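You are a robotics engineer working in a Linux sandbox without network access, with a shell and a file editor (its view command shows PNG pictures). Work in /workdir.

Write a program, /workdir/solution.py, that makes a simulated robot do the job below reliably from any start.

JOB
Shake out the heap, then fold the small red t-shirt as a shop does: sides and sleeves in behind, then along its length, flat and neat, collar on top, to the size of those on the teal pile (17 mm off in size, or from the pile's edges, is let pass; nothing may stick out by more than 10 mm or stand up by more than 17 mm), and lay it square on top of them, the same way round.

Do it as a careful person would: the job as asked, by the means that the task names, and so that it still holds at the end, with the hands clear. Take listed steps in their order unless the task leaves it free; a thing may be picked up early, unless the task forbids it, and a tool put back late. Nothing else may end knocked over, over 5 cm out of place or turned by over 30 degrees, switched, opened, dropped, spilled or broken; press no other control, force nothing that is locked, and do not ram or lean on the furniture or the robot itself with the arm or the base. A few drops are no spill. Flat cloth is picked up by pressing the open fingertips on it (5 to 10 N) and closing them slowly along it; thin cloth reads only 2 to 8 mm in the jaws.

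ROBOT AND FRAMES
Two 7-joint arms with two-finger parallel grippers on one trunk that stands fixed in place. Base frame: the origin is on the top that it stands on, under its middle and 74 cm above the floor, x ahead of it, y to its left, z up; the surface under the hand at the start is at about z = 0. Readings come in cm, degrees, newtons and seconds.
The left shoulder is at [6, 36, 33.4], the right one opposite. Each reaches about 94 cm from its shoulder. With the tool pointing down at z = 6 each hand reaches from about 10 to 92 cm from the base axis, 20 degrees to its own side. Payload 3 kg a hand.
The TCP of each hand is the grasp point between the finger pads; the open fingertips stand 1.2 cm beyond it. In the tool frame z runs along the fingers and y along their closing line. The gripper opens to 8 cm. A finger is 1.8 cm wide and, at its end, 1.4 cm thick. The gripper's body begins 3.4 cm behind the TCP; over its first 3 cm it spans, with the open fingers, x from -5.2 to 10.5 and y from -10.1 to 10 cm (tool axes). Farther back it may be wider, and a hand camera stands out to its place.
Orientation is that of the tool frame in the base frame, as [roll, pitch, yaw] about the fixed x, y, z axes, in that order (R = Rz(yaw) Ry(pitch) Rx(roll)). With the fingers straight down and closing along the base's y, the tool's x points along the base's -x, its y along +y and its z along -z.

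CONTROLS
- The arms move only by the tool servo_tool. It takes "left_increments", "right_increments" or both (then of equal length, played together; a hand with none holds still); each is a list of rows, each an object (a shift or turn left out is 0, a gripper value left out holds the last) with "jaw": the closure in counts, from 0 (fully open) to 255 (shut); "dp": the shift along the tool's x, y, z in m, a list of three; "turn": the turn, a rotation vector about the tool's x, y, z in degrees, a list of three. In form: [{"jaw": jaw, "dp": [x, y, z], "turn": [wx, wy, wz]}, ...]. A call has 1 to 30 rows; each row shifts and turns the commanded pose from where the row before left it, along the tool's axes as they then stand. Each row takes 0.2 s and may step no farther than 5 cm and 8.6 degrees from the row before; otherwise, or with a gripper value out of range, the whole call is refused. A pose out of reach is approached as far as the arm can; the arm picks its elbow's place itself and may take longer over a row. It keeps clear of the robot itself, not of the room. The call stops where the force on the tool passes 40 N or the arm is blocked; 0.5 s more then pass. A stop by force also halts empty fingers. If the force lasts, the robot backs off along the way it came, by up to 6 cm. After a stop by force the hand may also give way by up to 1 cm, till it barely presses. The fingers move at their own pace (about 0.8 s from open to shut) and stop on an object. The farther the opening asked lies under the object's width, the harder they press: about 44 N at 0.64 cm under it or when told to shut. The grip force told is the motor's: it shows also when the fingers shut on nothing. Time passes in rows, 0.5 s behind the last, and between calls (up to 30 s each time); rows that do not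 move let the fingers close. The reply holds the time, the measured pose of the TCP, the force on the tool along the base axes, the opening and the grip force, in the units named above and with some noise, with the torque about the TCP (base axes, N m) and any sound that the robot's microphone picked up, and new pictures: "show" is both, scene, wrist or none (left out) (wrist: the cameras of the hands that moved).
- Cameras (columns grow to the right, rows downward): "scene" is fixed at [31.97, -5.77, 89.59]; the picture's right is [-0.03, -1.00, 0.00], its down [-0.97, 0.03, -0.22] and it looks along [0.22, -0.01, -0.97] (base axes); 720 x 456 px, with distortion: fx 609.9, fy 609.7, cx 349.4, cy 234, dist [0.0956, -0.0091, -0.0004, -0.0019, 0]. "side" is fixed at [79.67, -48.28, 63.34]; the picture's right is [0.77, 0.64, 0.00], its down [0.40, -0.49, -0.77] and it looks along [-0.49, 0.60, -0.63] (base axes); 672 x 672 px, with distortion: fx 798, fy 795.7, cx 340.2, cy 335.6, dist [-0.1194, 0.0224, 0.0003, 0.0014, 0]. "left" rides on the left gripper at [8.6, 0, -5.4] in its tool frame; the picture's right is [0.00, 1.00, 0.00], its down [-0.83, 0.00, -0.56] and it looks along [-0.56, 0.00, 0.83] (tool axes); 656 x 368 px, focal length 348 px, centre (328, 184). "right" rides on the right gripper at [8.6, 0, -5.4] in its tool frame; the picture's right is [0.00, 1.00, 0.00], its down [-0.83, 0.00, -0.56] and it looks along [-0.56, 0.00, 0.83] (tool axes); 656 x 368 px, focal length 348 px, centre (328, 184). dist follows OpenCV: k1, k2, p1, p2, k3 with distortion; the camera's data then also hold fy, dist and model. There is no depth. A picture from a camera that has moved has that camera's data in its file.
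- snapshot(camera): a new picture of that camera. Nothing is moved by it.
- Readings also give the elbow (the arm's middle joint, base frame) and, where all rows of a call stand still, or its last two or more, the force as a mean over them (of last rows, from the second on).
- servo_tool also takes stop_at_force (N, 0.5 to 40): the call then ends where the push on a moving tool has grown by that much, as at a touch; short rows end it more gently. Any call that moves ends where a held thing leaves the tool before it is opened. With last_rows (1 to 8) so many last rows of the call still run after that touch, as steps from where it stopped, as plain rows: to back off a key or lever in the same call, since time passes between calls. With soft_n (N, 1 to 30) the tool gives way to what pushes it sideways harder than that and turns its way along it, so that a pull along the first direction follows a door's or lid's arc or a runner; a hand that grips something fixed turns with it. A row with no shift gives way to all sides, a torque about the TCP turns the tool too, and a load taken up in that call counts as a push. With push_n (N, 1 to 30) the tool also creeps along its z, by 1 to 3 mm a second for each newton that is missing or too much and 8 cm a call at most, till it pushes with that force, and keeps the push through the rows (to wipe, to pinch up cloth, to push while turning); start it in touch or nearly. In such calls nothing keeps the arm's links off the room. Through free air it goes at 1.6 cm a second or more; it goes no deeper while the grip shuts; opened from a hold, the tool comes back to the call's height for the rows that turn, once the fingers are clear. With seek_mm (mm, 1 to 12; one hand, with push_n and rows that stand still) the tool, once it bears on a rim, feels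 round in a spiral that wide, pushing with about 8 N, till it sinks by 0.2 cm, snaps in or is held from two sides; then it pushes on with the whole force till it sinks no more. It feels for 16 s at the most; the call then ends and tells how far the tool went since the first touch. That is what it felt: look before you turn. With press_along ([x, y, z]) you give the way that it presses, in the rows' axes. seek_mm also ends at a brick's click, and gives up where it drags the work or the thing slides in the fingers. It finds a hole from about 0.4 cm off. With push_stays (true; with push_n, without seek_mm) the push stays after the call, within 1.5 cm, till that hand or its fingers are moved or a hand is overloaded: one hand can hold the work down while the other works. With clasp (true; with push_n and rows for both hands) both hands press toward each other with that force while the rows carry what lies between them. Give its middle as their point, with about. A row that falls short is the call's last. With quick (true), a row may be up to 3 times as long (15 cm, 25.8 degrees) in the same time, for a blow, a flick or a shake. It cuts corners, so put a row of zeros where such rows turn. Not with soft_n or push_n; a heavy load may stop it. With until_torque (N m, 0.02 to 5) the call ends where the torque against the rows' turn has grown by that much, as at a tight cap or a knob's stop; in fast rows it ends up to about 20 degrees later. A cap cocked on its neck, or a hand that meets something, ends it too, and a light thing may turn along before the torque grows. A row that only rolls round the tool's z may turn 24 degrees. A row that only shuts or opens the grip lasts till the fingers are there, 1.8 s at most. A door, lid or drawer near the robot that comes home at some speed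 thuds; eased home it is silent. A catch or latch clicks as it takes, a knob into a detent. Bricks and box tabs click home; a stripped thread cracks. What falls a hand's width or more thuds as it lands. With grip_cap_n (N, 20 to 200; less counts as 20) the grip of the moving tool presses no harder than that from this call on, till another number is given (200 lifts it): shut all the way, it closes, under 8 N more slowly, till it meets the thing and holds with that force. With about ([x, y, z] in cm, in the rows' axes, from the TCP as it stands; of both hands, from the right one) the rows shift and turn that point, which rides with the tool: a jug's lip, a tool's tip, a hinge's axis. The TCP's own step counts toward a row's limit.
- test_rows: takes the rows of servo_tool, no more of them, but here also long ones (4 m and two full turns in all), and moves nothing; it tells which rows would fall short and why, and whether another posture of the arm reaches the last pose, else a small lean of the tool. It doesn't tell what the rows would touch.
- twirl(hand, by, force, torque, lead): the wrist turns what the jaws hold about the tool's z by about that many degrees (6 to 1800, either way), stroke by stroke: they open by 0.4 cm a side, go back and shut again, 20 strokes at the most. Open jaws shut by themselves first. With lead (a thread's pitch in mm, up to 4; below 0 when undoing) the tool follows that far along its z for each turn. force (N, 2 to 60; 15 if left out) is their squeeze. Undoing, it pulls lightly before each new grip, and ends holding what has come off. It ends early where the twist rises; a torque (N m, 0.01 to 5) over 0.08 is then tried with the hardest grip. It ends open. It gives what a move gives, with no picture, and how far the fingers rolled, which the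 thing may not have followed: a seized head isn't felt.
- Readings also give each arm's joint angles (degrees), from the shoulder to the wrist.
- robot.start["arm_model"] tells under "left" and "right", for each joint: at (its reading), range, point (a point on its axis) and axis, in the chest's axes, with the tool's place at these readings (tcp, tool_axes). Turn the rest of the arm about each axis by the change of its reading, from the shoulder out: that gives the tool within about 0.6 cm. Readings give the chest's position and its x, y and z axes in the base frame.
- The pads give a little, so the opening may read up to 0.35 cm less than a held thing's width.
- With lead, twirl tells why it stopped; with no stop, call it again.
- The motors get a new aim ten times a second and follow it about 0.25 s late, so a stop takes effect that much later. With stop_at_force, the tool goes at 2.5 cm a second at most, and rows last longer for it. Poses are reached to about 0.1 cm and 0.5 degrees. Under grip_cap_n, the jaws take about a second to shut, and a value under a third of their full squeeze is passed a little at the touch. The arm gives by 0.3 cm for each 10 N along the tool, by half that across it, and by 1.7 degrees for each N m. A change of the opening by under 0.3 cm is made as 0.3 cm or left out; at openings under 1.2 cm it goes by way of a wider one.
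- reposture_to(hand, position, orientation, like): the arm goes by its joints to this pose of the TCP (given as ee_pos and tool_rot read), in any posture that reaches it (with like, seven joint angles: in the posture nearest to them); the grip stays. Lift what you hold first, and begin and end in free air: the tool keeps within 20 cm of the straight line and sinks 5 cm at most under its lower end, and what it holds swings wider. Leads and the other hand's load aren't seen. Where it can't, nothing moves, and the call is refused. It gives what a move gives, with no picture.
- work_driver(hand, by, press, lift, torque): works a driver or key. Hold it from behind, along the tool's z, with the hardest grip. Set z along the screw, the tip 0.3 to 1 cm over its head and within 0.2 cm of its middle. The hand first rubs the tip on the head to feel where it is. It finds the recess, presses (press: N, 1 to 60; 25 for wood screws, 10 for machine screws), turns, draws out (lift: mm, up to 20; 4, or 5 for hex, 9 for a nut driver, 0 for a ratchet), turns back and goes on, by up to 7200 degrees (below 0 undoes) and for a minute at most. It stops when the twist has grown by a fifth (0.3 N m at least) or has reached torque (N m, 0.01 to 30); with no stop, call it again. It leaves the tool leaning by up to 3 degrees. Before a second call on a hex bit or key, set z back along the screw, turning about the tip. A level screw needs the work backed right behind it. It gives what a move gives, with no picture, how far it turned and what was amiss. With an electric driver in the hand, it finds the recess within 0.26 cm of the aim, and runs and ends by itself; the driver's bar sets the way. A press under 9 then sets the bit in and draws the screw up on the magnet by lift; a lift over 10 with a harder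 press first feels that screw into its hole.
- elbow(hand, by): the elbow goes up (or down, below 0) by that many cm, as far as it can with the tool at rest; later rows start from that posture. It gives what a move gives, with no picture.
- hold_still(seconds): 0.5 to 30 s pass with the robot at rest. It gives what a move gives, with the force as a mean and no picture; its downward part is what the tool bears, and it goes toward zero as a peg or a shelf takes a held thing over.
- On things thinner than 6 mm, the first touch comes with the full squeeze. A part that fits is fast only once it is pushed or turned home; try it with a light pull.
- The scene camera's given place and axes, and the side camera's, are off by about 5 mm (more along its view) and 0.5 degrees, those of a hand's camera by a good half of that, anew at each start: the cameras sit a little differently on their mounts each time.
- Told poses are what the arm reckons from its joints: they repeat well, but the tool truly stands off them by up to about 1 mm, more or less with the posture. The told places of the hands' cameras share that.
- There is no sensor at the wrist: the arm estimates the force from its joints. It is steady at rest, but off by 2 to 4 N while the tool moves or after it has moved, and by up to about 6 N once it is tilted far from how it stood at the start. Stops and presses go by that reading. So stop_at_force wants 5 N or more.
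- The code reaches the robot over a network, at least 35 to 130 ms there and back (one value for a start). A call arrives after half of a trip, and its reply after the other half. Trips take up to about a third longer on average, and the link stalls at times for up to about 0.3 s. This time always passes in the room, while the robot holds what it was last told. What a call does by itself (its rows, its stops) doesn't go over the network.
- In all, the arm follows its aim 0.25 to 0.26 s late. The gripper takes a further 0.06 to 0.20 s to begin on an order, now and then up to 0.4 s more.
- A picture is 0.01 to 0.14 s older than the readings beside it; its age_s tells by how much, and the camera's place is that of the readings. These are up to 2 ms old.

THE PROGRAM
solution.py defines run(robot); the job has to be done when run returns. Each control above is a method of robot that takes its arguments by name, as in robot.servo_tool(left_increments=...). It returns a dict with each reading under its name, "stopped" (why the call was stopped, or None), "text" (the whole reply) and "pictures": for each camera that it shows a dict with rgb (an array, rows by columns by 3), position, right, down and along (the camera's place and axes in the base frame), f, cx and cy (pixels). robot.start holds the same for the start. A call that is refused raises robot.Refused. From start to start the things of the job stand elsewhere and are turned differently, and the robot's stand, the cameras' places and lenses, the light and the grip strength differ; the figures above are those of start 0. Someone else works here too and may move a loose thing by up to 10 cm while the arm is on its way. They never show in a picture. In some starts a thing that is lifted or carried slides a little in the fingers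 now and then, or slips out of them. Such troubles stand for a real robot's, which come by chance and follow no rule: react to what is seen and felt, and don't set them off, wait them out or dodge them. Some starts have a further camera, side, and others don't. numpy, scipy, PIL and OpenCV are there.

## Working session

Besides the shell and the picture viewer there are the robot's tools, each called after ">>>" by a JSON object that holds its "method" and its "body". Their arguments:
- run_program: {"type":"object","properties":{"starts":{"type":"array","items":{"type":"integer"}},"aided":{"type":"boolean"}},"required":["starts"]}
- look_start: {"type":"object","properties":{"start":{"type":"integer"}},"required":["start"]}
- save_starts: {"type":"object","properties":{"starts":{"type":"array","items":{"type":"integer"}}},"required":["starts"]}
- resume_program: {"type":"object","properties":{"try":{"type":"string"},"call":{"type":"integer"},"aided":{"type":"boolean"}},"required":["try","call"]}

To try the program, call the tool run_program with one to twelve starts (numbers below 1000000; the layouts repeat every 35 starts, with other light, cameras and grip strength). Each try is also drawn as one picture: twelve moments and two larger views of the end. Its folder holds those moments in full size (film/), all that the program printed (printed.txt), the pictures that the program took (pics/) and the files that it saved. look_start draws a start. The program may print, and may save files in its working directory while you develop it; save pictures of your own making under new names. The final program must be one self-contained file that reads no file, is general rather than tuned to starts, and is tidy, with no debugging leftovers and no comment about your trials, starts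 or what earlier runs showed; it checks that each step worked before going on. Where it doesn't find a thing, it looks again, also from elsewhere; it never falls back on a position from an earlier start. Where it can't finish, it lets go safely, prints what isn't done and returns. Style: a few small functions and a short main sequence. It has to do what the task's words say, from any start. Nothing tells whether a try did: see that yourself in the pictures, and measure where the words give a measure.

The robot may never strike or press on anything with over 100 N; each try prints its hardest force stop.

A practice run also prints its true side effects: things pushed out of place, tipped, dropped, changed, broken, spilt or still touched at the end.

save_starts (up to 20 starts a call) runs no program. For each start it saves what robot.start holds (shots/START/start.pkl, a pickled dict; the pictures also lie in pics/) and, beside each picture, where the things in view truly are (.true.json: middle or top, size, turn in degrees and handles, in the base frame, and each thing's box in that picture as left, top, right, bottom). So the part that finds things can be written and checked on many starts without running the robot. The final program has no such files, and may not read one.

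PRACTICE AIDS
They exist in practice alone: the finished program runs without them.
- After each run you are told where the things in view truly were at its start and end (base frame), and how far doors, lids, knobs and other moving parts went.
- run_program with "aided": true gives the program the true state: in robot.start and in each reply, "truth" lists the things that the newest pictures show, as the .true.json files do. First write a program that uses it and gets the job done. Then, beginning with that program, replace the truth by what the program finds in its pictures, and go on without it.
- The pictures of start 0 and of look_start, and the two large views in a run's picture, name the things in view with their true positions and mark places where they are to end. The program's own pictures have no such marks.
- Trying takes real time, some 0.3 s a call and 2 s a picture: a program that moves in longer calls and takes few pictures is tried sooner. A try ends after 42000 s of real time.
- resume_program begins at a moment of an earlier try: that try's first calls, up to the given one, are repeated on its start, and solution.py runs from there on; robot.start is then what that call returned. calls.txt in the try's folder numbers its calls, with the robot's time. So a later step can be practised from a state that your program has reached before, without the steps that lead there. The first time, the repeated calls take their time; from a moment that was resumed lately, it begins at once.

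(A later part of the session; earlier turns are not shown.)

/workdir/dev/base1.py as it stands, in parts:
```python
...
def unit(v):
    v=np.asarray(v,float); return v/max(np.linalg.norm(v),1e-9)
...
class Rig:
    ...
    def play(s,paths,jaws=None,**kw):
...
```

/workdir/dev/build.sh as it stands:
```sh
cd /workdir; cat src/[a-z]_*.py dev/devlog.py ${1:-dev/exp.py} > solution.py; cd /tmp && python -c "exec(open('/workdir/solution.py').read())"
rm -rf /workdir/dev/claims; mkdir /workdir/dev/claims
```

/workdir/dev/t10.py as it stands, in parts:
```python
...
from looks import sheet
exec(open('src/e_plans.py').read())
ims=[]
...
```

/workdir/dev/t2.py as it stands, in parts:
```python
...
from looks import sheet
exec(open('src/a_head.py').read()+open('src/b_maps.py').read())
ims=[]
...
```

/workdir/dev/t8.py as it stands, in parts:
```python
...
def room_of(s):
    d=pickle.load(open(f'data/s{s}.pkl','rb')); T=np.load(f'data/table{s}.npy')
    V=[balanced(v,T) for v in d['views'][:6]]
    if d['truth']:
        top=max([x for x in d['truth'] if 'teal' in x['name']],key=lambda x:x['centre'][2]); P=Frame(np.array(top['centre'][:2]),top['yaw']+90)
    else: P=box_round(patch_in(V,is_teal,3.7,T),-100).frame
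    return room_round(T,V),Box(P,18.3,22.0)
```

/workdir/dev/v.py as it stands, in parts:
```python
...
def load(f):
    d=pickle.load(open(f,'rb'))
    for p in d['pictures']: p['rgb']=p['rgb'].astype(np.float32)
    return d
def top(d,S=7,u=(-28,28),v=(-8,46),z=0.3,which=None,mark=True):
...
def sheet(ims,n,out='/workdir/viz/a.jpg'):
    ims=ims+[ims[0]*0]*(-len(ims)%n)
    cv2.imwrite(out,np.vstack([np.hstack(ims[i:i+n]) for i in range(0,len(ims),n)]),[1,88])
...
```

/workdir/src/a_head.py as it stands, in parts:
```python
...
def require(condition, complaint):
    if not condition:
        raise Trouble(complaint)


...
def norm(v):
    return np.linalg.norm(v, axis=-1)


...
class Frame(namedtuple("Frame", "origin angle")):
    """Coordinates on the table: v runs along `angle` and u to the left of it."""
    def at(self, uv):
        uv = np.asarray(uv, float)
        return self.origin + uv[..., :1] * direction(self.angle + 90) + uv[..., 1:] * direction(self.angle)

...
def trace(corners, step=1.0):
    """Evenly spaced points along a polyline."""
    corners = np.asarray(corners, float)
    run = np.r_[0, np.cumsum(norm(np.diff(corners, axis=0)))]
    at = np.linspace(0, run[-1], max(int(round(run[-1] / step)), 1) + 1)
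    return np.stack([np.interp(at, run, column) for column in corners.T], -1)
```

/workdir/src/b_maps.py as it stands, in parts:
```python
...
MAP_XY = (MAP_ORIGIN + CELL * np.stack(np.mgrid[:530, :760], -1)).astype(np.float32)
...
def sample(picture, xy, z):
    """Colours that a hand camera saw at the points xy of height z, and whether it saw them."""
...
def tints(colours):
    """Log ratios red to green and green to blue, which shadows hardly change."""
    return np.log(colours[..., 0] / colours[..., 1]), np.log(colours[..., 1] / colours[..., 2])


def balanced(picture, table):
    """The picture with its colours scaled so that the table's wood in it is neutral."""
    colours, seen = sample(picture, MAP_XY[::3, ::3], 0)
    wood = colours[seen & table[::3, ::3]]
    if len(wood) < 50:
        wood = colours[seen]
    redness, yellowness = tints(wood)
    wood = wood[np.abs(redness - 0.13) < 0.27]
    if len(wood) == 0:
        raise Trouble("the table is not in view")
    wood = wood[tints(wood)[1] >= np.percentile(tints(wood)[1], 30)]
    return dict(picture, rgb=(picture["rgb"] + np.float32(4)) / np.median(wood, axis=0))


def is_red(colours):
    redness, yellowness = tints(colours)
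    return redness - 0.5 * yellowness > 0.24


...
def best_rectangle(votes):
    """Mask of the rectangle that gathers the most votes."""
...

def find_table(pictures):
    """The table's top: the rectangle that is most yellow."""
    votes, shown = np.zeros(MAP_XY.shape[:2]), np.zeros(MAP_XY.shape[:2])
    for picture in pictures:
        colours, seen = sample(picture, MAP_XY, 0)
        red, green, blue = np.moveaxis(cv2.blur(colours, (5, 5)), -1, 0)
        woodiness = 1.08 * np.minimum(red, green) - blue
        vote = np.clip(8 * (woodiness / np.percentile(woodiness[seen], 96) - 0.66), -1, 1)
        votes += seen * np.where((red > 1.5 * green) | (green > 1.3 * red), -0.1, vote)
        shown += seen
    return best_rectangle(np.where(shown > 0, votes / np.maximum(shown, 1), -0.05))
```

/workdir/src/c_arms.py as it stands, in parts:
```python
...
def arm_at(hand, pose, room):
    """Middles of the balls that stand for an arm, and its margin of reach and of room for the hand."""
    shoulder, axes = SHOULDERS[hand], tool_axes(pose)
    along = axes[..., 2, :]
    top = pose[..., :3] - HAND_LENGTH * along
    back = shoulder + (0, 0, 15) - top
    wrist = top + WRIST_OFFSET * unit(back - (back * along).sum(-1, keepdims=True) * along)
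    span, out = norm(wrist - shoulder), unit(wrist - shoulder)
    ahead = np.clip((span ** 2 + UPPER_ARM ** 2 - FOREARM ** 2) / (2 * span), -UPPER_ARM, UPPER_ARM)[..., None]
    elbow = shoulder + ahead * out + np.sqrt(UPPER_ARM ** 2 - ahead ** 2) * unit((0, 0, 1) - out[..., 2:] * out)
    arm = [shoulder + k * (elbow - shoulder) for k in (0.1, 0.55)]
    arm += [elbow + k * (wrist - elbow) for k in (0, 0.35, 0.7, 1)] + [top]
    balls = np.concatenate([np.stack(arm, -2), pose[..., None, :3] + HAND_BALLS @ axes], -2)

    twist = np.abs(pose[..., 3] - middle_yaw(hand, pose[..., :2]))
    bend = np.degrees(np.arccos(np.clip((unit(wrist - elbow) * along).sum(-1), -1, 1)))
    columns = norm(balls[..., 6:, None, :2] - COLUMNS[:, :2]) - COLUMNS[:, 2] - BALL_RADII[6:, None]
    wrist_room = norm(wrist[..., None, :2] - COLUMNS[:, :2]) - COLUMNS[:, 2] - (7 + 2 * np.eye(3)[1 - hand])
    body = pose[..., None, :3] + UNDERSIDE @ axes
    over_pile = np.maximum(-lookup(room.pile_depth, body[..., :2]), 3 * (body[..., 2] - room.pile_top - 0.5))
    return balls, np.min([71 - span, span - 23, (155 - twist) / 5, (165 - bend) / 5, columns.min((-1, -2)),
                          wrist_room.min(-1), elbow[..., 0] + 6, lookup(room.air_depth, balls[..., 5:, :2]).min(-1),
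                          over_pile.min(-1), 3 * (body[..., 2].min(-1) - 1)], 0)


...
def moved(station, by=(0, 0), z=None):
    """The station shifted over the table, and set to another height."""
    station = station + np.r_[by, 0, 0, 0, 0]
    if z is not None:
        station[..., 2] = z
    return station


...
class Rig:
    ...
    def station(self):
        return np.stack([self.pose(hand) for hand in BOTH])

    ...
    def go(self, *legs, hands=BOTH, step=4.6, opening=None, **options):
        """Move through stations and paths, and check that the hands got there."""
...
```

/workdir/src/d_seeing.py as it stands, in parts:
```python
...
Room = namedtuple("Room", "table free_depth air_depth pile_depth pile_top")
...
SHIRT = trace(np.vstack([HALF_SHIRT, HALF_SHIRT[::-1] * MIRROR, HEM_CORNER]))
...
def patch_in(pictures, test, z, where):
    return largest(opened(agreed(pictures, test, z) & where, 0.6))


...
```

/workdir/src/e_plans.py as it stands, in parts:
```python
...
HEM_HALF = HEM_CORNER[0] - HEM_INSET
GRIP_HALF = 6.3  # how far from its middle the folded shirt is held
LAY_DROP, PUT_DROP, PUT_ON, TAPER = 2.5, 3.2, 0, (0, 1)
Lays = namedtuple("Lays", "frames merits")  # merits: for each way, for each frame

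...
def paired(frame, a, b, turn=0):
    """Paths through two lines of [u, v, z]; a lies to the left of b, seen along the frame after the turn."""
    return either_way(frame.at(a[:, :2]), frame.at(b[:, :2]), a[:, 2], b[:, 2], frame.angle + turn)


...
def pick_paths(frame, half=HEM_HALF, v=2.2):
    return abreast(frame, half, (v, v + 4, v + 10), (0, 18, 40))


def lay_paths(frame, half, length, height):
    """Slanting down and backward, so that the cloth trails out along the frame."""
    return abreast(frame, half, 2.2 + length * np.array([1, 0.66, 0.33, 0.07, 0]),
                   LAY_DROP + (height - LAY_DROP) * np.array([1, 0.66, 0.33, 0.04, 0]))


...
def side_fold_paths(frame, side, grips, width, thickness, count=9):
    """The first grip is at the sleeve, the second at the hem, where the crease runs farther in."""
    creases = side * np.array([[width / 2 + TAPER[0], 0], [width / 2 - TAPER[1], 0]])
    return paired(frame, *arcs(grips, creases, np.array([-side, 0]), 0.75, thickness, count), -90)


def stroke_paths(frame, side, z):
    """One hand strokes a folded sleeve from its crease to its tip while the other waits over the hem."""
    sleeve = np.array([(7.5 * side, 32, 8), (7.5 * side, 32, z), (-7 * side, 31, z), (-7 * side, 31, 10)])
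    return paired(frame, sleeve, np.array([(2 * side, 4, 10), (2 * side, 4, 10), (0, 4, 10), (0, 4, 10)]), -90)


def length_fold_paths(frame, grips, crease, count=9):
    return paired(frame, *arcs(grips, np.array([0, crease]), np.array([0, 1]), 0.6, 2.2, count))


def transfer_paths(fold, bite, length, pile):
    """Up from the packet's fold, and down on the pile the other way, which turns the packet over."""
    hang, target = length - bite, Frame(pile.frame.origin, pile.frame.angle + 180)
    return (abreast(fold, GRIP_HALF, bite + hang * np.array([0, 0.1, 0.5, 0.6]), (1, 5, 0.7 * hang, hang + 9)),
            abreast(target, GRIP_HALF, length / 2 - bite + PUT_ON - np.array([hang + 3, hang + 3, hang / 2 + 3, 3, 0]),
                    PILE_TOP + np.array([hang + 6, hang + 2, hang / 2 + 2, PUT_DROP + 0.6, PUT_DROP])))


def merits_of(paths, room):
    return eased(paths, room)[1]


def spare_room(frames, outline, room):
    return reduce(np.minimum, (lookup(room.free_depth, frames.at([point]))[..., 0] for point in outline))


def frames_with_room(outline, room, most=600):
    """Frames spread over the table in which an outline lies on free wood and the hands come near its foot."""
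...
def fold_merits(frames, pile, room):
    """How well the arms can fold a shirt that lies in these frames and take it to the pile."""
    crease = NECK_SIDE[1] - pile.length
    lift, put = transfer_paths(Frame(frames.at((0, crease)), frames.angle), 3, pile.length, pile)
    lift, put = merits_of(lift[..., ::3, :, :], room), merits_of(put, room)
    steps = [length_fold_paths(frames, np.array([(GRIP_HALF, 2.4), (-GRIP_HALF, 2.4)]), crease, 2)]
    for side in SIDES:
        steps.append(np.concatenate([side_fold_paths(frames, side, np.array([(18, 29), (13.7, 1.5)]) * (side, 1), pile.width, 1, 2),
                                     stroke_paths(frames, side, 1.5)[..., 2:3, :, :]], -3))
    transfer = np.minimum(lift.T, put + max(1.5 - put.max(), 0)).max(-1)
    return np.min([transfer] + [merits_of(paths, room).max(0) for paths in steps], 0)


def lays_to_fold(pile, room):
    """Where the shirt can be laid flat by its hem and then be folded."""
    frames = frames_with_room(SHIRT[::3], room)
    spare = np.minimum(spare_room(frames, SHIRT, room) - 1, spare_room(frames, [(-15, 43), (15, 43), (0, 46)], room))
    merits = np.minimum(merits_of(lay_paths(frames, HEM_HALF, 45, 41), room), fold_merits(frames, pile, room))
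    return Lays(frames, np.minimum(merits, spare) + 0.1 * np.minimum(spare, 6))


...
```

View /workdir/viz/a.jpg

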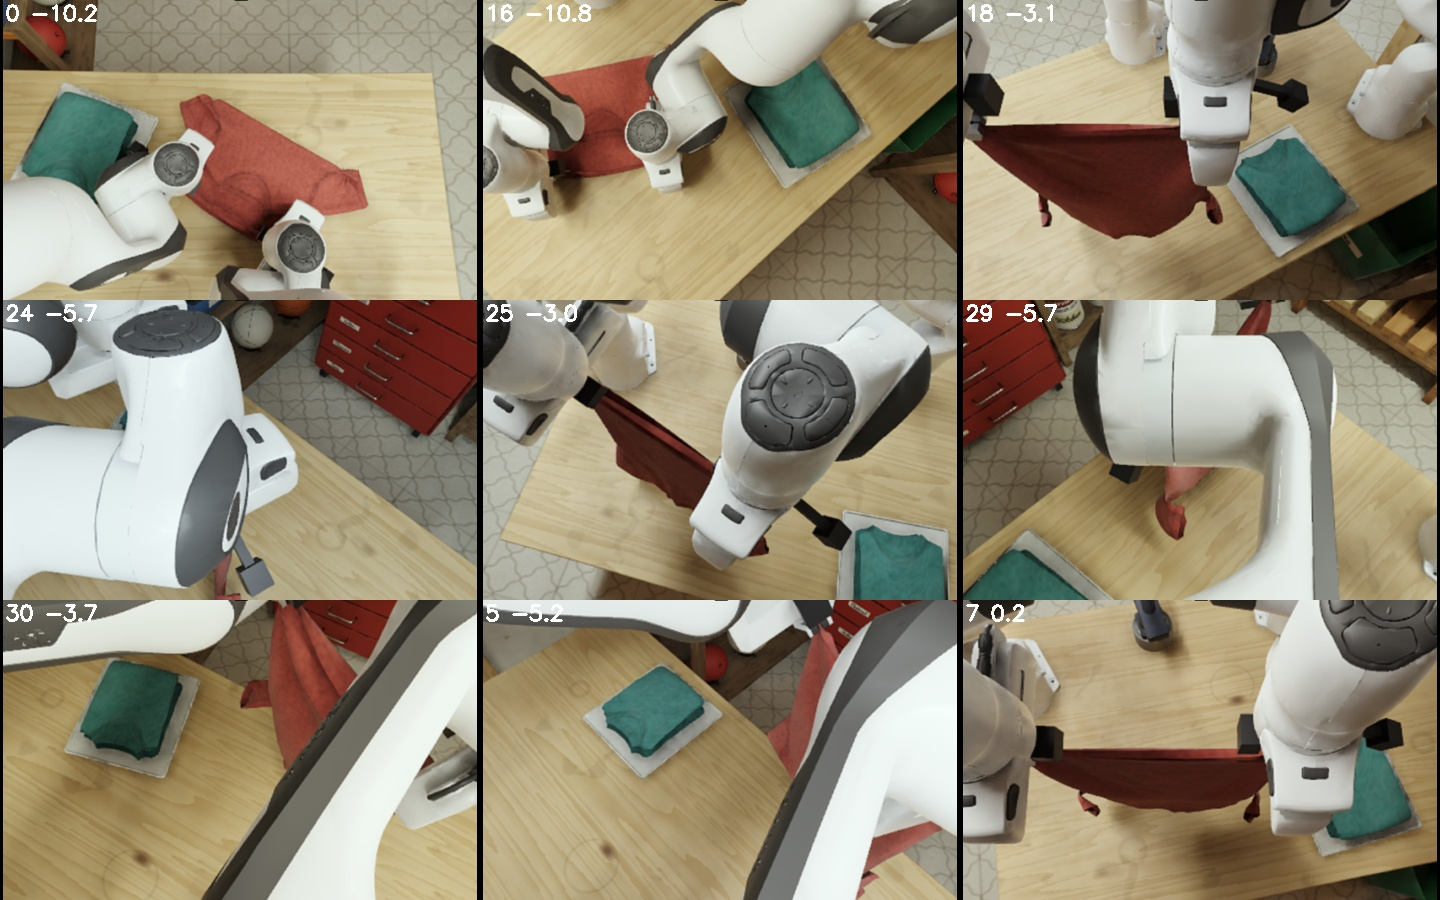

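```bash
cd /workdir; cat > dev/e18.py <<'E'
def experiment(rig):
    here0 = rig.station(); toward = unit(np.array([1.3, 0.45])); opening = 3.2
    def show(t): print(t, rig.station()[:, 2].round(2), rig.now['left_force'], rig.now['right_force'], rig.now['right_finger_gap'], rig.now['right_grasp_force'], np.round(rig.now['right_joint angles'], 1).tolist(), str(rig.now['stopped'])[:90])
    for trial in range(4):
        shut = np.r_[np.zeros(4), np.linspace(0, 1, 7)[1:], 1, 1]
        if trial in (1, 3):
            here = rig.station()
            rig.play([moved(here, k * opening / 2 * toward) for k in shut], BOTH, {row: opening * (1 - shut[row]) for row in range(4, 10)}, push_n=7, **({'grip_cap_n': 25} if trial == 3 else {})); show('one call')
        else:
            rig.play([rig.station()] * 5, push_n=7); show('pushed')
            here = rig.station()
            if trial == 0:
                for k in (0.33, 0.67, 1):
                    rig.play([moved(rig.station(), opening / 6 * toward)] * 2, BOTH, {0: opening * (1 - k)}); show('step')
            else:
                rig.play([moved(here, k * opening / 2 * toward) for k in shut[4:]], BOTH, {row: opening * (1 - shut[row + 4]) for row in range(6)}); show('plain')
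        rig.go(moved(here0, z=1.5), opening=3.2, step=0.6); rig.go(moved(here0, z=4), here0)
E
sh dev/build.sh dev/e18.py; ls runs/017_start3/pics | tail -6; cat > dev/t16.py <<'E'
exec(open('/workdir/dev/v.py').read().split("if __name__")[0])
import json
room=Room(*pickle.load(open('runs/017_start3/room.pkl','rb'))['room'])
ims=[]
for f in sorted(glob.glob('runs/017_start3/pics/*.png'))[-2:]:
    j=json.load(open(f[:-4]+'.json')); print(j); rgb=cv2.imread(f)[:,:,::-1]; ims.append(rgb[:,:,::-1])
sheet(ims,2)
E
python dev/t16.py
```

```text
106_right.json
106_right.png
125_right.json
125_right.png
128_right.json
128_right.png
{'position': [50.58, 16.97, 57.32], 'right': [0.7059, -0.7083, 0.0024], 'down': [-0.6363, -0.6325, 0.4417], 'along': [-0.3113, -0.3133, -0.8971], 'f': 348.0, 'cx': 328.0, 'cy': 184.0, 'age_s': 0.13}
{'position': [24.45, -8.91, 57.34], 'right': [-0.7069, 0.7074, -0.0012], 'down': [0.6351, 0.6353, 0.4393], 'along': [0.3115, 0.3097, -0.8983], 'f': 348.0, 'cx': 328.0, 'cy': 184.0, 'age_s': 0.141}
```

View /workdir/viz/a.jpg

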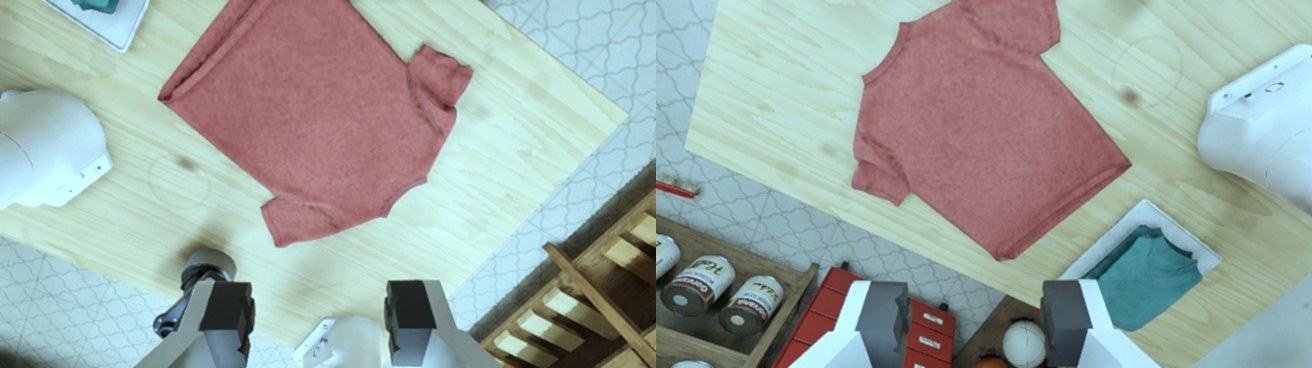

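>>> {"method": "resume_program", "body": {"try": "017_start16", "call": 87, "aided": true}}

```text
start 16: the program ran to its end; ended at 189 s after 16 calls; force stops 1, the hardest at 48 N; side effects: child tee is still touched; picture: runs/018_start16/film.png
truly, at the start (base frame, cm): small red t-shirt middle [61.8, -2.3, 3.1], its own corners (two of the hem, then the upper outer ends) [[62.7, 0.9, 0.8], [60.7, -0.8, 0.1], [51.4, -2.3, 0.1], [71.6, -5.8, 0.2]], the middle of its top edge [60.8, -6.9, 0.2], 21% lying open; folded teal t-shirt middle [31.4, 15.9, 3.6], turned 131.0 degrees; folded teal t-shirt middle [30.5, 15.4, 1.5], turned 128.0 degrees; t-shirt tray middle [31.3, 15.2, 0.5], turned 130.0 degrees
truly, at the end (base frame, cm): small red t-shirt middle [50.3, -15.4, 0.4], its own corners (two of the hem, then the upper outer ends) [[25.9, -7.8, 0.7], [33.8, -36.0, 1.1], [67.7, -33.7, 0.9], [57.8, 4.4, 1.9]], the middle of its top edge [68.5, -8.8, 0.2], 93% lying open; folded teal t-shirt middle [30.5, 15.4, 1.5], turned 128.0 degrees; t-shirt tray middle [31.3, 15.2, 0.5], turned 130.0 degrees; folded teal t-shirt middle [31.4, 15.9, 3.6], turned 131.0 degrees; brass air vent middle [35.3, 5.2, -30.7], turned -40.0 degrees; pressure gauge middle [42.2, -0.6, -32.0], turned -40.0 degrees; blue pipe middle [41.6, 9.2, -29.7], turned -40.0 degrees; blue pipe middle [38.3, 12.0, -29.7], turned -40.0 degrees; blue pipe middle [45.0, 6.3, -29.7], turned -40.0 degrees; pipe tray middle [38.9, 2.6, -33.1], turned -40.0 degrees; blue pipe middle [48.3, 3.5, -29.7], turned -40.0 degrees
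pushed [0.34 0.48] [1.0, 1.4, 6.2] [-0.4, 0.0, 2.6] 3.15 0.0 [-31.4, 16.9, 35.7, 166.8, 57.3, 5.0, -160.9] None
step [0.33 0.48] [-1.4, -0.7, 6.1] [-0.2, 1.2, 1.8] 2.17 0.1 [-30.3, 16.9, 34.7, 166.3, 56.2, 5.4, -159.6] None
step [0.33 0.46] [-1.6, -0.1, 6.7] [-0.1, 1.8, 3.7] 1.03 0.2 [-29.4, 17.2, 34.0, 165.6, 55.3, 5.4, -158.5] None
step [0.32 0.49] [-1.8, 0.8, 6.2] [-2.0, 1.0, 0.6] 0.25 8.8 [-28.2, 17.2, 33.0, 165.1, 54.0, 5.8, -157.1] None
one call [0.39 0.48] [0.6, -1.0, 3.0] [2.3, 1.6, 4.1] 0.21 42.0 [-27.2, 17.0, 32.0, 165.1, 54.8, 6.3, -157.9] stopped in row 11 (right hand): the force on the tool passed its limit at 48 N (the readin
pushed [0.39 0.59] [1.1, -0.8, 3.8] [0.8, 0.5, 3.0] 3.19 0.1 [-29.7, 16.3, 34.1, 166.6, 58.2, 5.9, -161.6] None
plain [0.36 0.59] [-2.7, -0.8, 2.7] [-0.8, 2.3, 0.8] 0.21 41.8 [-26.5, 16.6, 31.4, 164.9, 54.5, 6.7, -157.0] None
one call [0.32 0.41] [-3.1, 2.5, 16.1] [-1.8, -1.8, 26.3] 0.25 26.1 [-26.4, 17.1, 31.3, 164.8, 54.6, 6.7, -157.7] None
```

```bash
cd /workdir; cat > dev/t16.py <<'E'
exec(open('/workdir/dev/v.py').read().split("if __name__")[0])
import json
def pics(run):
    for f in sorted(glob.glob(f'runs/{run}/pics/*.png')):
        if 'left' in f or 'right' in f:
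            j=json.load(open(f[:-4]+'.json'))
            yield f,dict({k:np.array(v) for k,v in j.items()},rgb=cv2.imread(f)[:,:,::-1].copy())
for run in sorted(glob.glob('runs/017_*')):
    try: room=Room(*pickle.load(open(run+'/room.pkl','rb'))['room'])
    except: continue
    out={}
    for f,p in list(pics(run[5:]))[-10:]:
        c,seen=sample(p,MAP_XY[::3,::3],0); w=c[seen&room.table[::3,::3]]
        if len(w)<50: continue
        r,y=tints(w); b=w.sum(-1); br=b>np.percentile(b,60)
        q=balanced(p,room.table); rr,yy=tints(sample(q,MAP_XY[::3,::3],0)[0][seen&room.table[::3,::3]]); s=rr-0.5*yy
        out[f[-9:-4]]=(np.median(r[br]),np.median(y[br]),np.percentile(r,97),np.median(s[br]),np.percentile(s,97))
    print(run[9:],int(room.table.sum()*.04),{k:np.round(v,2).astype(float).round(2).tolist() for k,v in out.items()})
room=Room(*pickle.load(open('runs/017_start3/room.pkl','rb'))['room'])
P=[balanced(p,room.table) for f,p in list(pics('017_start3'))[-2:]]
print([patch_in([p],is_red,0.3,room.table).sum()*.04 for p in P])
E
python dev/t16.py
```

```text
start0 9415 {'_left': [0.04, 0.22, 0.9, 0.01, 0.81], 'right': [0.06, 0.22, 1.04, 0.02, 0.89]}
start1 9042 {'right': [0.0, 0.16, 0.54, -0.0, 0.53], '_left': [0.08, 0.27, 0.68, 0.0, 0.63]}
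start16 8159 {'right': [0.04, 0.23, 0.65, 0.01, 0.61], '_left': [0.06, 0.29, 0.58, 0.01, 0.54]}
start18 7905 {'_left': [0.08, 0.23, 0.6, 0.0, 0.56], 'right': [0.11, 0.22, 0.74, 0.01, 0.64]}
start24 9283 {'_left': [0.02, 0.19, 0.66, 0.01, 0.65], 'right': [0.02, 0.18, 0.6, 0.0, 0.61]}
start25 8671 {'_left': [0.05, 0.19, 0.67, 0.0, 0.63], 'right': [0.02, 0.22, 0.63, 0.01, 0.64]}
start29 8591 {'_left': [0.07, 0.23, 0.74, 0.01, 0.66], 'right': [0.03, 0.21, 0.69, 0.01, 0.65]}
start3 6181 {'right': [-0.16, 0.07, 0.42, -0.1, 0.51], '_left': [0.22, 0.27, 0.9, -0.0, 0.67]}
start30 9289 {'_left': [0.09, 0.27, 0.28, 0.01, 0.11], 'right': [0.05, 0.24, 0.68, 0.0, 0.63]}
start5 9091 {'_left': [0.13, 0.25, 0.82, 0.0, 0.69], 'right': [0.05, 0.19, 0.66, 0.0, 0.63]}
start7 9134 {'_left': [0.04, 0.2, 0.65, 0.0, 0.61], 'right': [0.08, 0.24, 0.63, 0.0, 0.57]}
[np.float64(1.36), np.float64(1403.52)]
```

```bash
cd /workdir; python - <<'E'
import re
s=open('src/b_maps.py').read()
a=s.index('def balanced'); b=s.index('def is_red')
s=s[:a]+'''def balanced(picture, table):
    """The picture with its colours scaled so that the table's wood, which is bright and yellow, is neutral."""
    colours, seen = sample(picture, MAP_XY[::3, ::3], 0)
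    wood = colours[seen & table[::3, ::3]]
    require(len(wood) > 50, "the table is not in view")
    wood = wood[wood[:, 1] >= 0.7 * np.percentile(wood[:, 1], 93)]
    wood = wood[tints(wood)[1] >= np.percentile(tints(wood)[1], 45)]
    return dict(picture, rgb=(picture["rgb"] + np.float32(4)) / np.median(wood, axis=0))


'''+s[b:]
a=s.index('def find_table')
s=s[:a]+'''def find_table(pictures):
    """The table's top: the rectangle that is most like the wood right in front of the robot."""
    votes, shown = np.zeros(MAP_XY.shape[:2]), np.zeros(MAP_XY.shape[:2])
    for picture in pictures:
        colours, seen = sample(balanced(picture, norm(MAP_XY - (34, 0)) < 33), MAP_XY, 0)
        red, green, blue = np.moveaxis(cv2.blur(colours, (5, 5)), -1, 0)
        woodiness = 1.35 * np.minimum(1.06 * red, green) - blue
        vote = np.clip(8 * (woodiness / np.percentile(woodiness[seen], 96) - 0.66), -1, 1)
        votes += seen * np.where((red > 1.4 * green) | (green > 1.4 * red), -0.1, vote)
        shown += seen
    return best_rectangle(np.where(shown > 0, votes / np.maximum(shown, 1), -0.05))
'''
open('src/b_maps.py','w').write(s)
E
cat > dev/t17.py <<'E'
exec(open('/workdir/dev/v.py').read().split("if __name__")[0])
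ims=[]; seen_starts=set()
for run in sorted(glob.glob('runs/*_start*'))[::-1]:
    st=run.split('start')[1]
    if st in seen_starts or not run[5:8] in sys.argv[1:]: continue
    try: d=load(run+'/look00.pkl')
    except: continue
    if len(d['pictures'])!=6: continue
    seen_starts.add(st)
    P=[dict(p,rgb=p['rgb']*(200 if p['rgb'].max()<20 else 1)) for p in d['pictures']]
    t=find_table(P); d['pictures']=[balanced(p,t) for p in P]; d['frame']=(np.zeros(2),0)
    im=top(d,2,(-76,76),(-6,100),0,mark=False); m=cv2.resize(t[::-1,::-1].astype(np.uint8),im.shape[1::-1])
    cv2.drawContours(im,cv2.findContours(m,0,1)[0],-1,(255,0,0),1); cv2.putText(im,st,(3,14),0,0.5,(0,0,255),2); ims.append(im)
sheet(ims,5)
E
python dev/t17.py 017 012 011 010 009 008
```

```text
(no output)
```

View /workdir/viz/a.jpg

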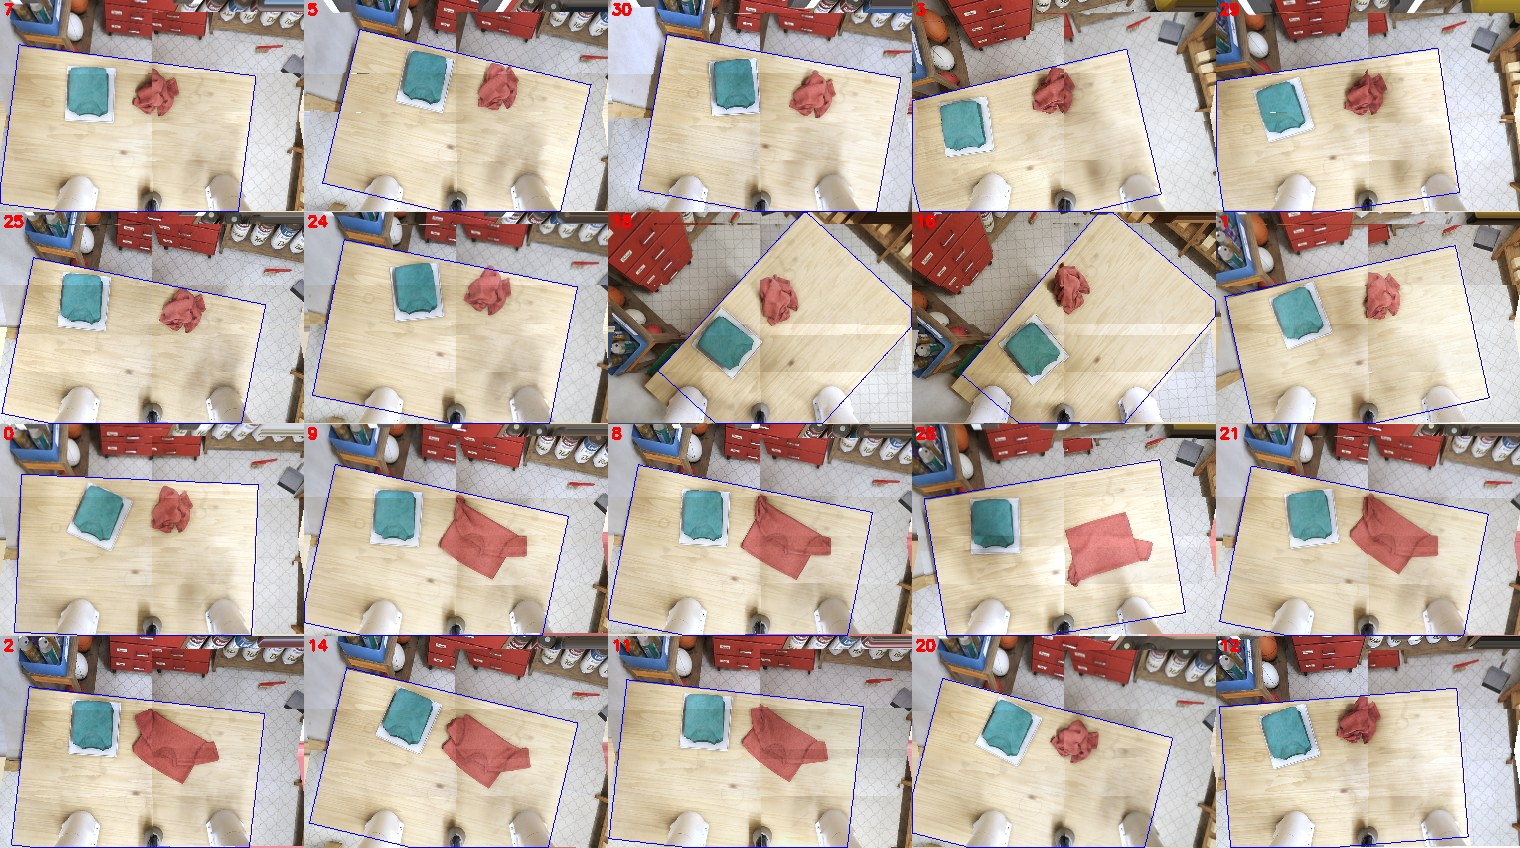

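```bash
cd /workdir; cat dev/t9.py dev/t8.py dev/fake.py | cut -c1-260; ls data
```

```text
exec(open('dev/t8.py').read())
import resource
for s in map(int,sys.argv[1:]):
    room,pile=room_of(s); t=time.time()
    L=lays_to_fold(pile,room),lays_to_swap(room),lays_to_spread(room)
    out=[]
    for l in L:
        out.append(' / '.join('%3.0f %3.0f %4.0f: %4.1f'%(*best_lay(l,w)[0].origin,best_lay(l,w)[0].angle,best_lay(l,w)[1]) for w in (0,1)))
    put=merits_of(transfer_paths(pile.frame,3,22,pile)[1],room)
    print('%2d'%s,'%2.0fs'%(time.time()-t),' | '.join(out),put,flush=True)
import pickle, cv2, numpy as np, sys, time,os,glob
sys.path.insert(0,'dev')
np.set_printoptions(precision=1,suppress=True,linewidth=200)
exec(''.join(open(f).read() for f in sorted(glob.glob('src/[a-z]_*.py'))))
def room_of(s):
    d=pickle.load(open(f'data/s{s}.pkl','rb')); T=np.load(f'data/table{s}.npy')
    V=[balanced(v,T) for v in d['views'][:6]]
    if d['truth']:
        top=max([x for x in d['truth'] if 'teal' in x['name']],key=lambda x:x['centre'][2]); P=Frame(np.array(top['centre'][:2]),top['yaw']+90)
    else: P=box_round(patch_in(V,is_teal,3.7,T),-100).frame
    return room_round(T,V),Box(P,18.3,22.0)
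"""Kinematic stand-in that replays saved pictures: catches coding errors before a run."""
import sys,pickle,os,numpy as np
from scipy.spatial.transform import Rotation
class Fake:
    class Refused(Exception): pass
    def __init__(s,k):
        s.start=pickle.load(open(f'/workdir/shots/{k}/start.pkl','rb')); s.d=pickle.load(open(f'/workdir/data/s{k}.pkl','rb')); s.start['truth']=s.d['start']
        s.now={k:v for k,v in s.start.items() if k!='pictures'}
    def servo_tool(s,**kw):
        r=dict(s.now); r['stopped']=None
        for h in ('left','right'):
            p=np.array(r[h+'_ee_pos'],float); R=Rotation.from_euler('xyz',r[h+'_tool_rot'],degrees=True); rows=kw.get(h+'_increments',[]); assert len(rows)<=30
            for row in rows:
                k=3 if kw.get('quick') else 1
                assert np.linalg.norm(row['dp'])<=0.05*k and np.linalg.norm(row['turn'])<=8.6*k,(row,np.linalg.norm(row['turn']))
                p=p+R.apply(row['dp'])*100; R=R*Rotation.from_rotvec(row['turn'],degrees=True)
                if 'jaw' in row: r[h+'_finger_gap']=max(8*(1-row['jaw']/255),0.3)
                if 'stop_at_force' in kw and p[2]<5.9 and p[1]>5 and len(kw)==2 and r[h+'_finger_gap']<1: r['stopped']='touch'; break
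            r[h+'_ee_pos']=p.tolist(); r[h+'_tool_rot']=R.as_euler('xyz',degrees=True).tolist()
        r['clock']=round(r['clock']+0.5+0.2*len(kw.get('left_increments') or kw.get('right_increments')),1); s.now=r; return r
    def reposture_to(s,hand,position,orientation,like):
        s.now=dict(s.now,stopped=None,**{hand+'_ee_pos':position,hand+'_tool_rot':orientation}); return s.now
    def elbow(s,hand,by): return s.now
    def hold_still(s,seconds): return s.now
    def snapshot(s,camera):
        p=np.array(s.now[camera+'_ee_pos']); R=Rotation.from_euler('xyz',s.now[camera+'_tool_rot'],degrees=True)
        c=p+R.apply([8.6,0,-5.4]); a=R.apply([-0.56,0,0.83])
        return dict(pictures={camera:min(s.d['views'],key=lambda v:np.linalg.norm(v['position']-c)+30*np.linalg.norm(v['along']-a))},truth=s.d['start'])
os.chdir('/tmp'); G={}; exec(compile(open('/workdir/solution.py').read(),'/workdir/solution.py','exec'),G)
if sys.argv[1]=='all':
    def L(f):
        d=pickle.load(open(f'/workdir/runs/{f}.pkl','rb'))
        for p in d['pictures']: p['rgb']=p['rgb'].astype(np.float32)
        return d
    sv=G['survey']; n=[0]
    def survey(rig,room):
        r=sv(rig,room); n[0]+=1
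        return r if n[0]<3 else [dict(p,rgb=p['rgb']*np.float32([200,176,140])-4) for p in L('012_start11/look00')['pictures']]
    G['survey']=survey; seq=iter(['012_start11/look01','016_start11/look01','016_start11/look03','016_start11/look04','016_start11/look05'])
    def close_look(*a): d=L(next(seq)); return d['pictures'],d['mask']
    G['close_look']=close_look; ov=G['opposite_views']
    G['opposite_views']=lambda rig,room,t,a,d,s: L('012_start11/look02')['pictures'] if d==32 else ov(rig,room,t,a,d,s)
    G['facing_hook']=lambda f,s:s; sys.argv=['','11']
for k in sys.argv[1:]: G['run'](Fake(int(k))); print()
s0.pkl
s1.pkl
s10.pkl
s11.pkl
s12.pkl
s13.pkl
s14.pkl
s15.pkl
s16.pkl
s17.pkl
s18.pkl
s19.pkl
s2.pkl
s20.pkl
s21.pkl
s22.pkl
s23.pkl
s24.pkl
s25.pkl
s26.pkl
s27.pkl
s28.pkl
s29.pkl
s3.pkl
s30.pkl
s31.pkl
s32.pkl
s34.pkl
s4.pkl
s5.pkl
s6.pkl
s7.pkl
s8.pkl
s9.pkl
table0.npy
table1.npy
table10.npy
table11.npy
table12.npy
table13.npy
table14.npy
table15.npy
table16.npy
table17.npy
table18.npy
table19.npy
table2.npy
table20.npy
table21.npy
table22.npy
table23.npy
table24.npy
table25.npy
table26.npy
table27.npy
table28.npy
table29.npy
table3.npy
table30.npy
table31.npy
table32.npy
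table34.npy
table4.npy
table5.npy
table6.npy
table7.npy
table8.npy
table9.npy
tables.pkl
```

```bash
cd /workdir; python - <<'E'
s=open('src/e_plans.py').read()
s=s.replace('''Lays = namedtuple("Lays", "frames merits")  # merits: for each way, for each frame''','''Lay = namedtuple("Lay", "merit frame way next_way half length height")''')
s=s.replace("LAY_DROP, PUT_DROP, PUT_ON, TAPER = 2.5, 3.2, 0, (0, 1)","LAY_DROP, PUT_DROP, PUT_ON, TAPER = 1.0, 3.2, 0, (0, 1)")
a=s.index('def stroke_paths'); b=s.index('def length_fold_paths')
s=s[:a]+'''def stroke_paths(frame, side):
    """One hand strokes a sleeve from its seam to its cuff while the other waits over the hem."""
    sleeve = np.array([(12, 33, 8), (12, 33, 1), (23, 28, 1), (24, 28, 9)]) * (side, 1, 1)
    return paired(frame, sleeve, np.array([(13 * side, 3, 10)] * 4), -90)


'''+s[b:]
s=s.replace('''        steps.append(np.concatenate([side_fold_paths(frames, side, np.array([(18, 29), (13.7, 1.5)]) * (side, 1), pile.width, 1, 2),
                                     stroke_paths(frames, side, 1.5)[..., 2:3, :, :]], -3))
''','''        steps.append(side_fold_paths(frames, side, np.array([(22.5, 29.5), (14.5, 1.5)]) * (side, 1), pile.width, 1, 2))
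''')
a=s.index('def lays_to_fold')
s=s[:a]+'''def best_lays(room, frames, spare, sequels, *extent):
    """The best frame for each way to lay the shirt and each way to go on, whose merits are in `sequels`."""
    laying, lays = merits_of(lay_paths(frames, *extent), room), []
    for way in BOTH:
        for next_way, sequel in sequels:
            merits = np.min([laying[way], sequel, spare], 0) + 0.1 * np.minimum(spare, 6)
            index = merits.argmax()
            lays.append(Lay(merits[index], Frame(frames.origin[index, 0], frames.angle[index, 0]), way, next_way, *extent))
    return lays


def lays_to_fold(pile, room):
    """Where the shirt can be laid flat by its hem and then be folded."""
    frames = frames_with_room(SHIRT[::3], room)
    spare = np.minimum(spare_room(frames, SHIRT, room) - 1, spare_room(frames, [(-15, 43), (15, 43), (0, 46)], room))
    return best_lays(room, frames, spare, [(None, fold_merits(frames, pile, room))], HEM_HALF + 0.5, 45, 41)


def lays_to_regrip(room):
    """Where the hem can be put down to be taken up afresh."""
    outline = trace(np.array([(-16, 0), (16, 0), (18, 34), (-18, 34), (-16, 0)]), 4)
    frames = frames_with_room(outline, room, 1200)
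    picks = list(enumerate(merits_of(pick_paths(frames), room)))
    return best_lays(room, frames, spare_room(frames, outline, room), picks, HEM_HALF + 0.5, 30, 34)


def lays_to_spread(room):
    """Where the shirt can be laid by its sleeves so that both hands then reach its hem."""
    outline = trace(np.array([(-21, 0), (21, 0), (15, 12), (15, 34), (-15, 34), (-15, 12), (-21, 0)]), 4)
    frames = frames_with_room(outline, room, 1200)
    picks = list(enumerate(merits_of(pick_paths(Frame(frames.at((0, 27)), frames.angle + 180)), room)))
    return best_lays(room, frames, spare_room(frames, outline, room), picks, 23, 36, 30)
'''
open('src/e_plans.py','w').write(s)
s=open('src/c_arms.py').read()
s=s.replace("elbow[..., 0] + 6,","elbow[..., 0] + 1,")
open('src/c_arms.py','w').write(s)
E
cat > dev/t9.py <<'E'
exec(open('dev/t8.py').read())
for s in map(int,sys.argv[1:]):
    room,pile=room_of(s); t=time.time()
    F,R,S=lays_to_fold(pile,room),lays_to_regrip(room),lays_to_spread(room)
    put=merits_of(transfer_paths(pile.frame,3,22,pile)[1],room)
    print('%2d'%s,'%2.0fs'%(time.time()-t),' / '.join('%3.0f %3.0f %4.0f: %4.1f'%(*l.frame.origin,l.frame.angle,l.merit) for l in F),'| regrip',np.array([l.merit for l in R]),'spread',np.array([l.merit for l in S]),'put',put,flush=True)
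E
export OMP_NUM_THREADS=1; python dev/t9.py 0 1 2 3 4 5 6 7 8 9 10 11 12 13 14 15 16 > /tmp/a.txt & python dev/t9.py 17 18 19 20 21 22 23 24 25 26 27 28 29 30 31 32 34 > /tmp/b.txt; wait; cat /tmp/a.txt /tmp/b.txt
```

```text
 0 15s  18   0  -30:  2.0 /  48   8 -100:  1.3 | regrip [4.5 2.4 3.1 4.1] spread [2.3 3.1 2.8 2.1] put [  1.2 -16.3]
 1 15s  20   0  -30:  2.1 /  42  15  -90:  1.7 | regrip [4.6 3.1 3.3 4.5] spread [2.5 3.8 3.3 2.3] put [  1.1 -16.3]
 2 15s  20   0  -30:  2.1 /  45   8 -100:  0.5 | regrip [3.7 2.5 2.9 3.9] spread [2.3 2.7 2.6 2. ] put [  2.3 -16.7]
 3 17s  18  -5   20:  1.6 /  32  22  -80:  1.3 | regrip [3.9 3.1 3.1 3.3] spread [2.5 2.6 2.4 2.2] put [  0.4 -24.4]
 4 11s  52 -38   90:  0.4 /  62   8 -120:  1.7 | regrip [4.6 2.1 2.6 4.6] spread [2.4 3.9 4.4 0.5] put [-6.   0.7]
 5 14s  25   0  -40:  2.0 /  22  18  -70: -1.7 | regrip [3.1 2.1 2.5 3.5] spread [1.8 2.5 2.6 1.7] put [  3.8 -18.4]
 6 14s  25   0  -40:  2.0 /  48   5 -100:  0.3 | regrip [3.2 2.2 3.  3.5] spread [1.9 3.2 2.6 1.7] put [  3.  -17.7]
 7 16s  18   0  -30:  2.1 /  42  15 -100:  1.4 | regrip [3.9 2.6 2.9 4.2] spread [2.5 2.6 2.8 2.2] put [  1.3 -16.6]
 8 15s  18   0  -30:  2.0 /  38  12  -90:  0.2 | regrip [3.5 2.7 3.  3.4] spread [2.2 2.2 2.2 2. ] put [  2.8 -16.8]
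 9 16s  18   0  -30:  1.8 /  40  15 -100:  0.4 | regrip [3.7 2.7 3.  3.4] spread [2.2 2.5 2.3 2. ] put [  1.3 -16.7]
10 12s  50 -35   90:  1.8 /  60   8 -130:  1.9 | regrip [4.6 2.4 3.1 4.6] spread [2.5 4.6 4.6 2. ] put [-18.5  -6.9]
11 17s  18   0  -30:  2.2 /  45   8 -100:  1.3 | regrip [4.  2.4 2.9 4. ] spread [2.3 2.7 2.7 2.1] put [  2.1 -16.9]
12 16s  25 -25   50:  2.1 /  42  15  -90:  1.8 | regrip [4.5 3.1 3.5 4.6] spread [2.6 3.7 3.1 2.5] put [ -1.  -21.4]
13  2s  20  38  -10: -11.2 /  15  48 -130: -8.4 | regrip [-0.4 -1.4 -1.9  1.3] spread [-8.4  0.4 -0.2 -4.5] put [  1.5 -18.2]
14 17s  22  -2  -40:  1.8 /  45   8 -100:  0.1 | regrip [4.  2.4 2.5 3.9] spread [2.3 2.6 2.6 2.1] put [  1.6 -16.6]
15 16s  18   0  -30:  1.8 /  42  15 -100:  1.5 | regrip [3.7 3.  2.9 3.9] spread [2.3 2.4 2.5 2.1] put [  1.4 -18.4]
16 10s  35 -20   10:  0.8 /  58  -5 -100: -2.5 | regrip [4.6 2.  2.6 4.6] spread [2.3 4.6 4.6 0.3] put [ 0.7 -3.9]
17 15s  20   0  -30:  2.1 /  45  10  -90:  0.8 | regrip [4.6 2.6 3.1 4.6] spread [2.5 3.6 3.3 2.2] put [  1.4 -18.2]
18 10s  30 -22   20:  0.6 /  58  -5 -110:  0.1 | regrip [4.6 1.9 2.6 4.6] spread [2.2 4.6 4.6 0.4] put [ 1.1 -0.6]
19  4s  32 -52   80: -6.6 /  72  -2  170: -4.3 | regrip [ 2.6 -1.   0.2  2.6] spread [-2.9  3.   2.6 -2.9] put [ 3.8 -4.3]
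20 12s  15   0  -30:  0.3 /  35 -28   90: -1.3 | regrip [3.4 2.6 2.9 3.3] spread [2.  2.  2.  1.7] put [  1.4 -10.3]
21 16s  18   0  -30:  1.9 /  38  12  -90:  0.2 | regrip [3.5 2.7 3.  3.4] spread [2.1 2.1 2.2 1.9] put [  2.2 -10.7]
22 17s  18   0  -30:  2.0 /  45  12 -100:  0.6 | regrip [3.7 2.7 3.  3.9] spread [2.3 2.4 2.4 2.1] put [  1.5 -16.6]
23 16s  18   0  -30:  2.1 /  45  12 -100:  0.6 | regrip [3.9 2.7 3.2 4.6] spread [2.6 2.7 2.9 2.3] put [  1.2 -19.5]
24 15s  25   0  -40:  2.2 /  48   5 -100:  0.3 | regrip [4.2 2.3 3.  4.1] spread [2.1 3.  2.9 1.9] put [ 2.  -9.7]
25 16s  18   0  -30:  1.4 /  40 -22   90:  0.7 | regrip [3.8 2.9 2.8 3.4] spread [2.2 2.4 2.2 1.9] put [  1.5 -20.5]
26 14s  25   0  -40:  1.9 /  48   5 -100:  0.4 | regrip [4.  2.3 3.1 4.1] spread [2.1 3.8 2.6 1.9] put [ 1.4 -8.5]
27 16s  18  -5   20:  1.9 /  32  22  -80:  1.6 | regrip [3.7 3.1 3.5 3.6] spread [2.5 2.7 2.8 2.2] put [ -2.9 -26.6]
28 15s  20   0  -30:  2.3 /  42  15  -90:  1.9 | regrip [4.6 3.1 3.3 4.6] spread [2.6 3.9 4.  2.4] put [  1.7 -16.9]
29 17s  20   5  -30:  2.1 /  42  15  -90:  1.9 | regrip [4.5 3.2 3.5 4.6] spread [2.6 3.6 2.8 2.5] put [ -1.  -22.5]
30 11s  22  -2  -40:  0.9 /  48  -2 -100: -1.8 | regrip [2.7 1.6 2.4 3.6] spread [1.4 3.8 2.7 0.1] put [ 2.2 -8.7]
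31 17s  18   0  -30:  2.2 /  40 -20   90:  1.5 | regrip [3.7 3.2 3.2 4.2] spread [2.5 2.5 2.3 2.3] put [  1.7 -24.3]
32 15s  18   0  -30:  2.1 /  48   8 -100:  1.1 | regrip [3.9 2.7 3.3 4.5] spread [2.6 2.9 2.9 2.3] put [  1.5 -17.6]
34 16s  18  -5   20:  1.9 /  42  18 -100:  1.5 | regrip [3.7 3.1 3.3 4.1] spread [2.5 2.6 2.5 2.2] put [  0.5 -24.8]
```

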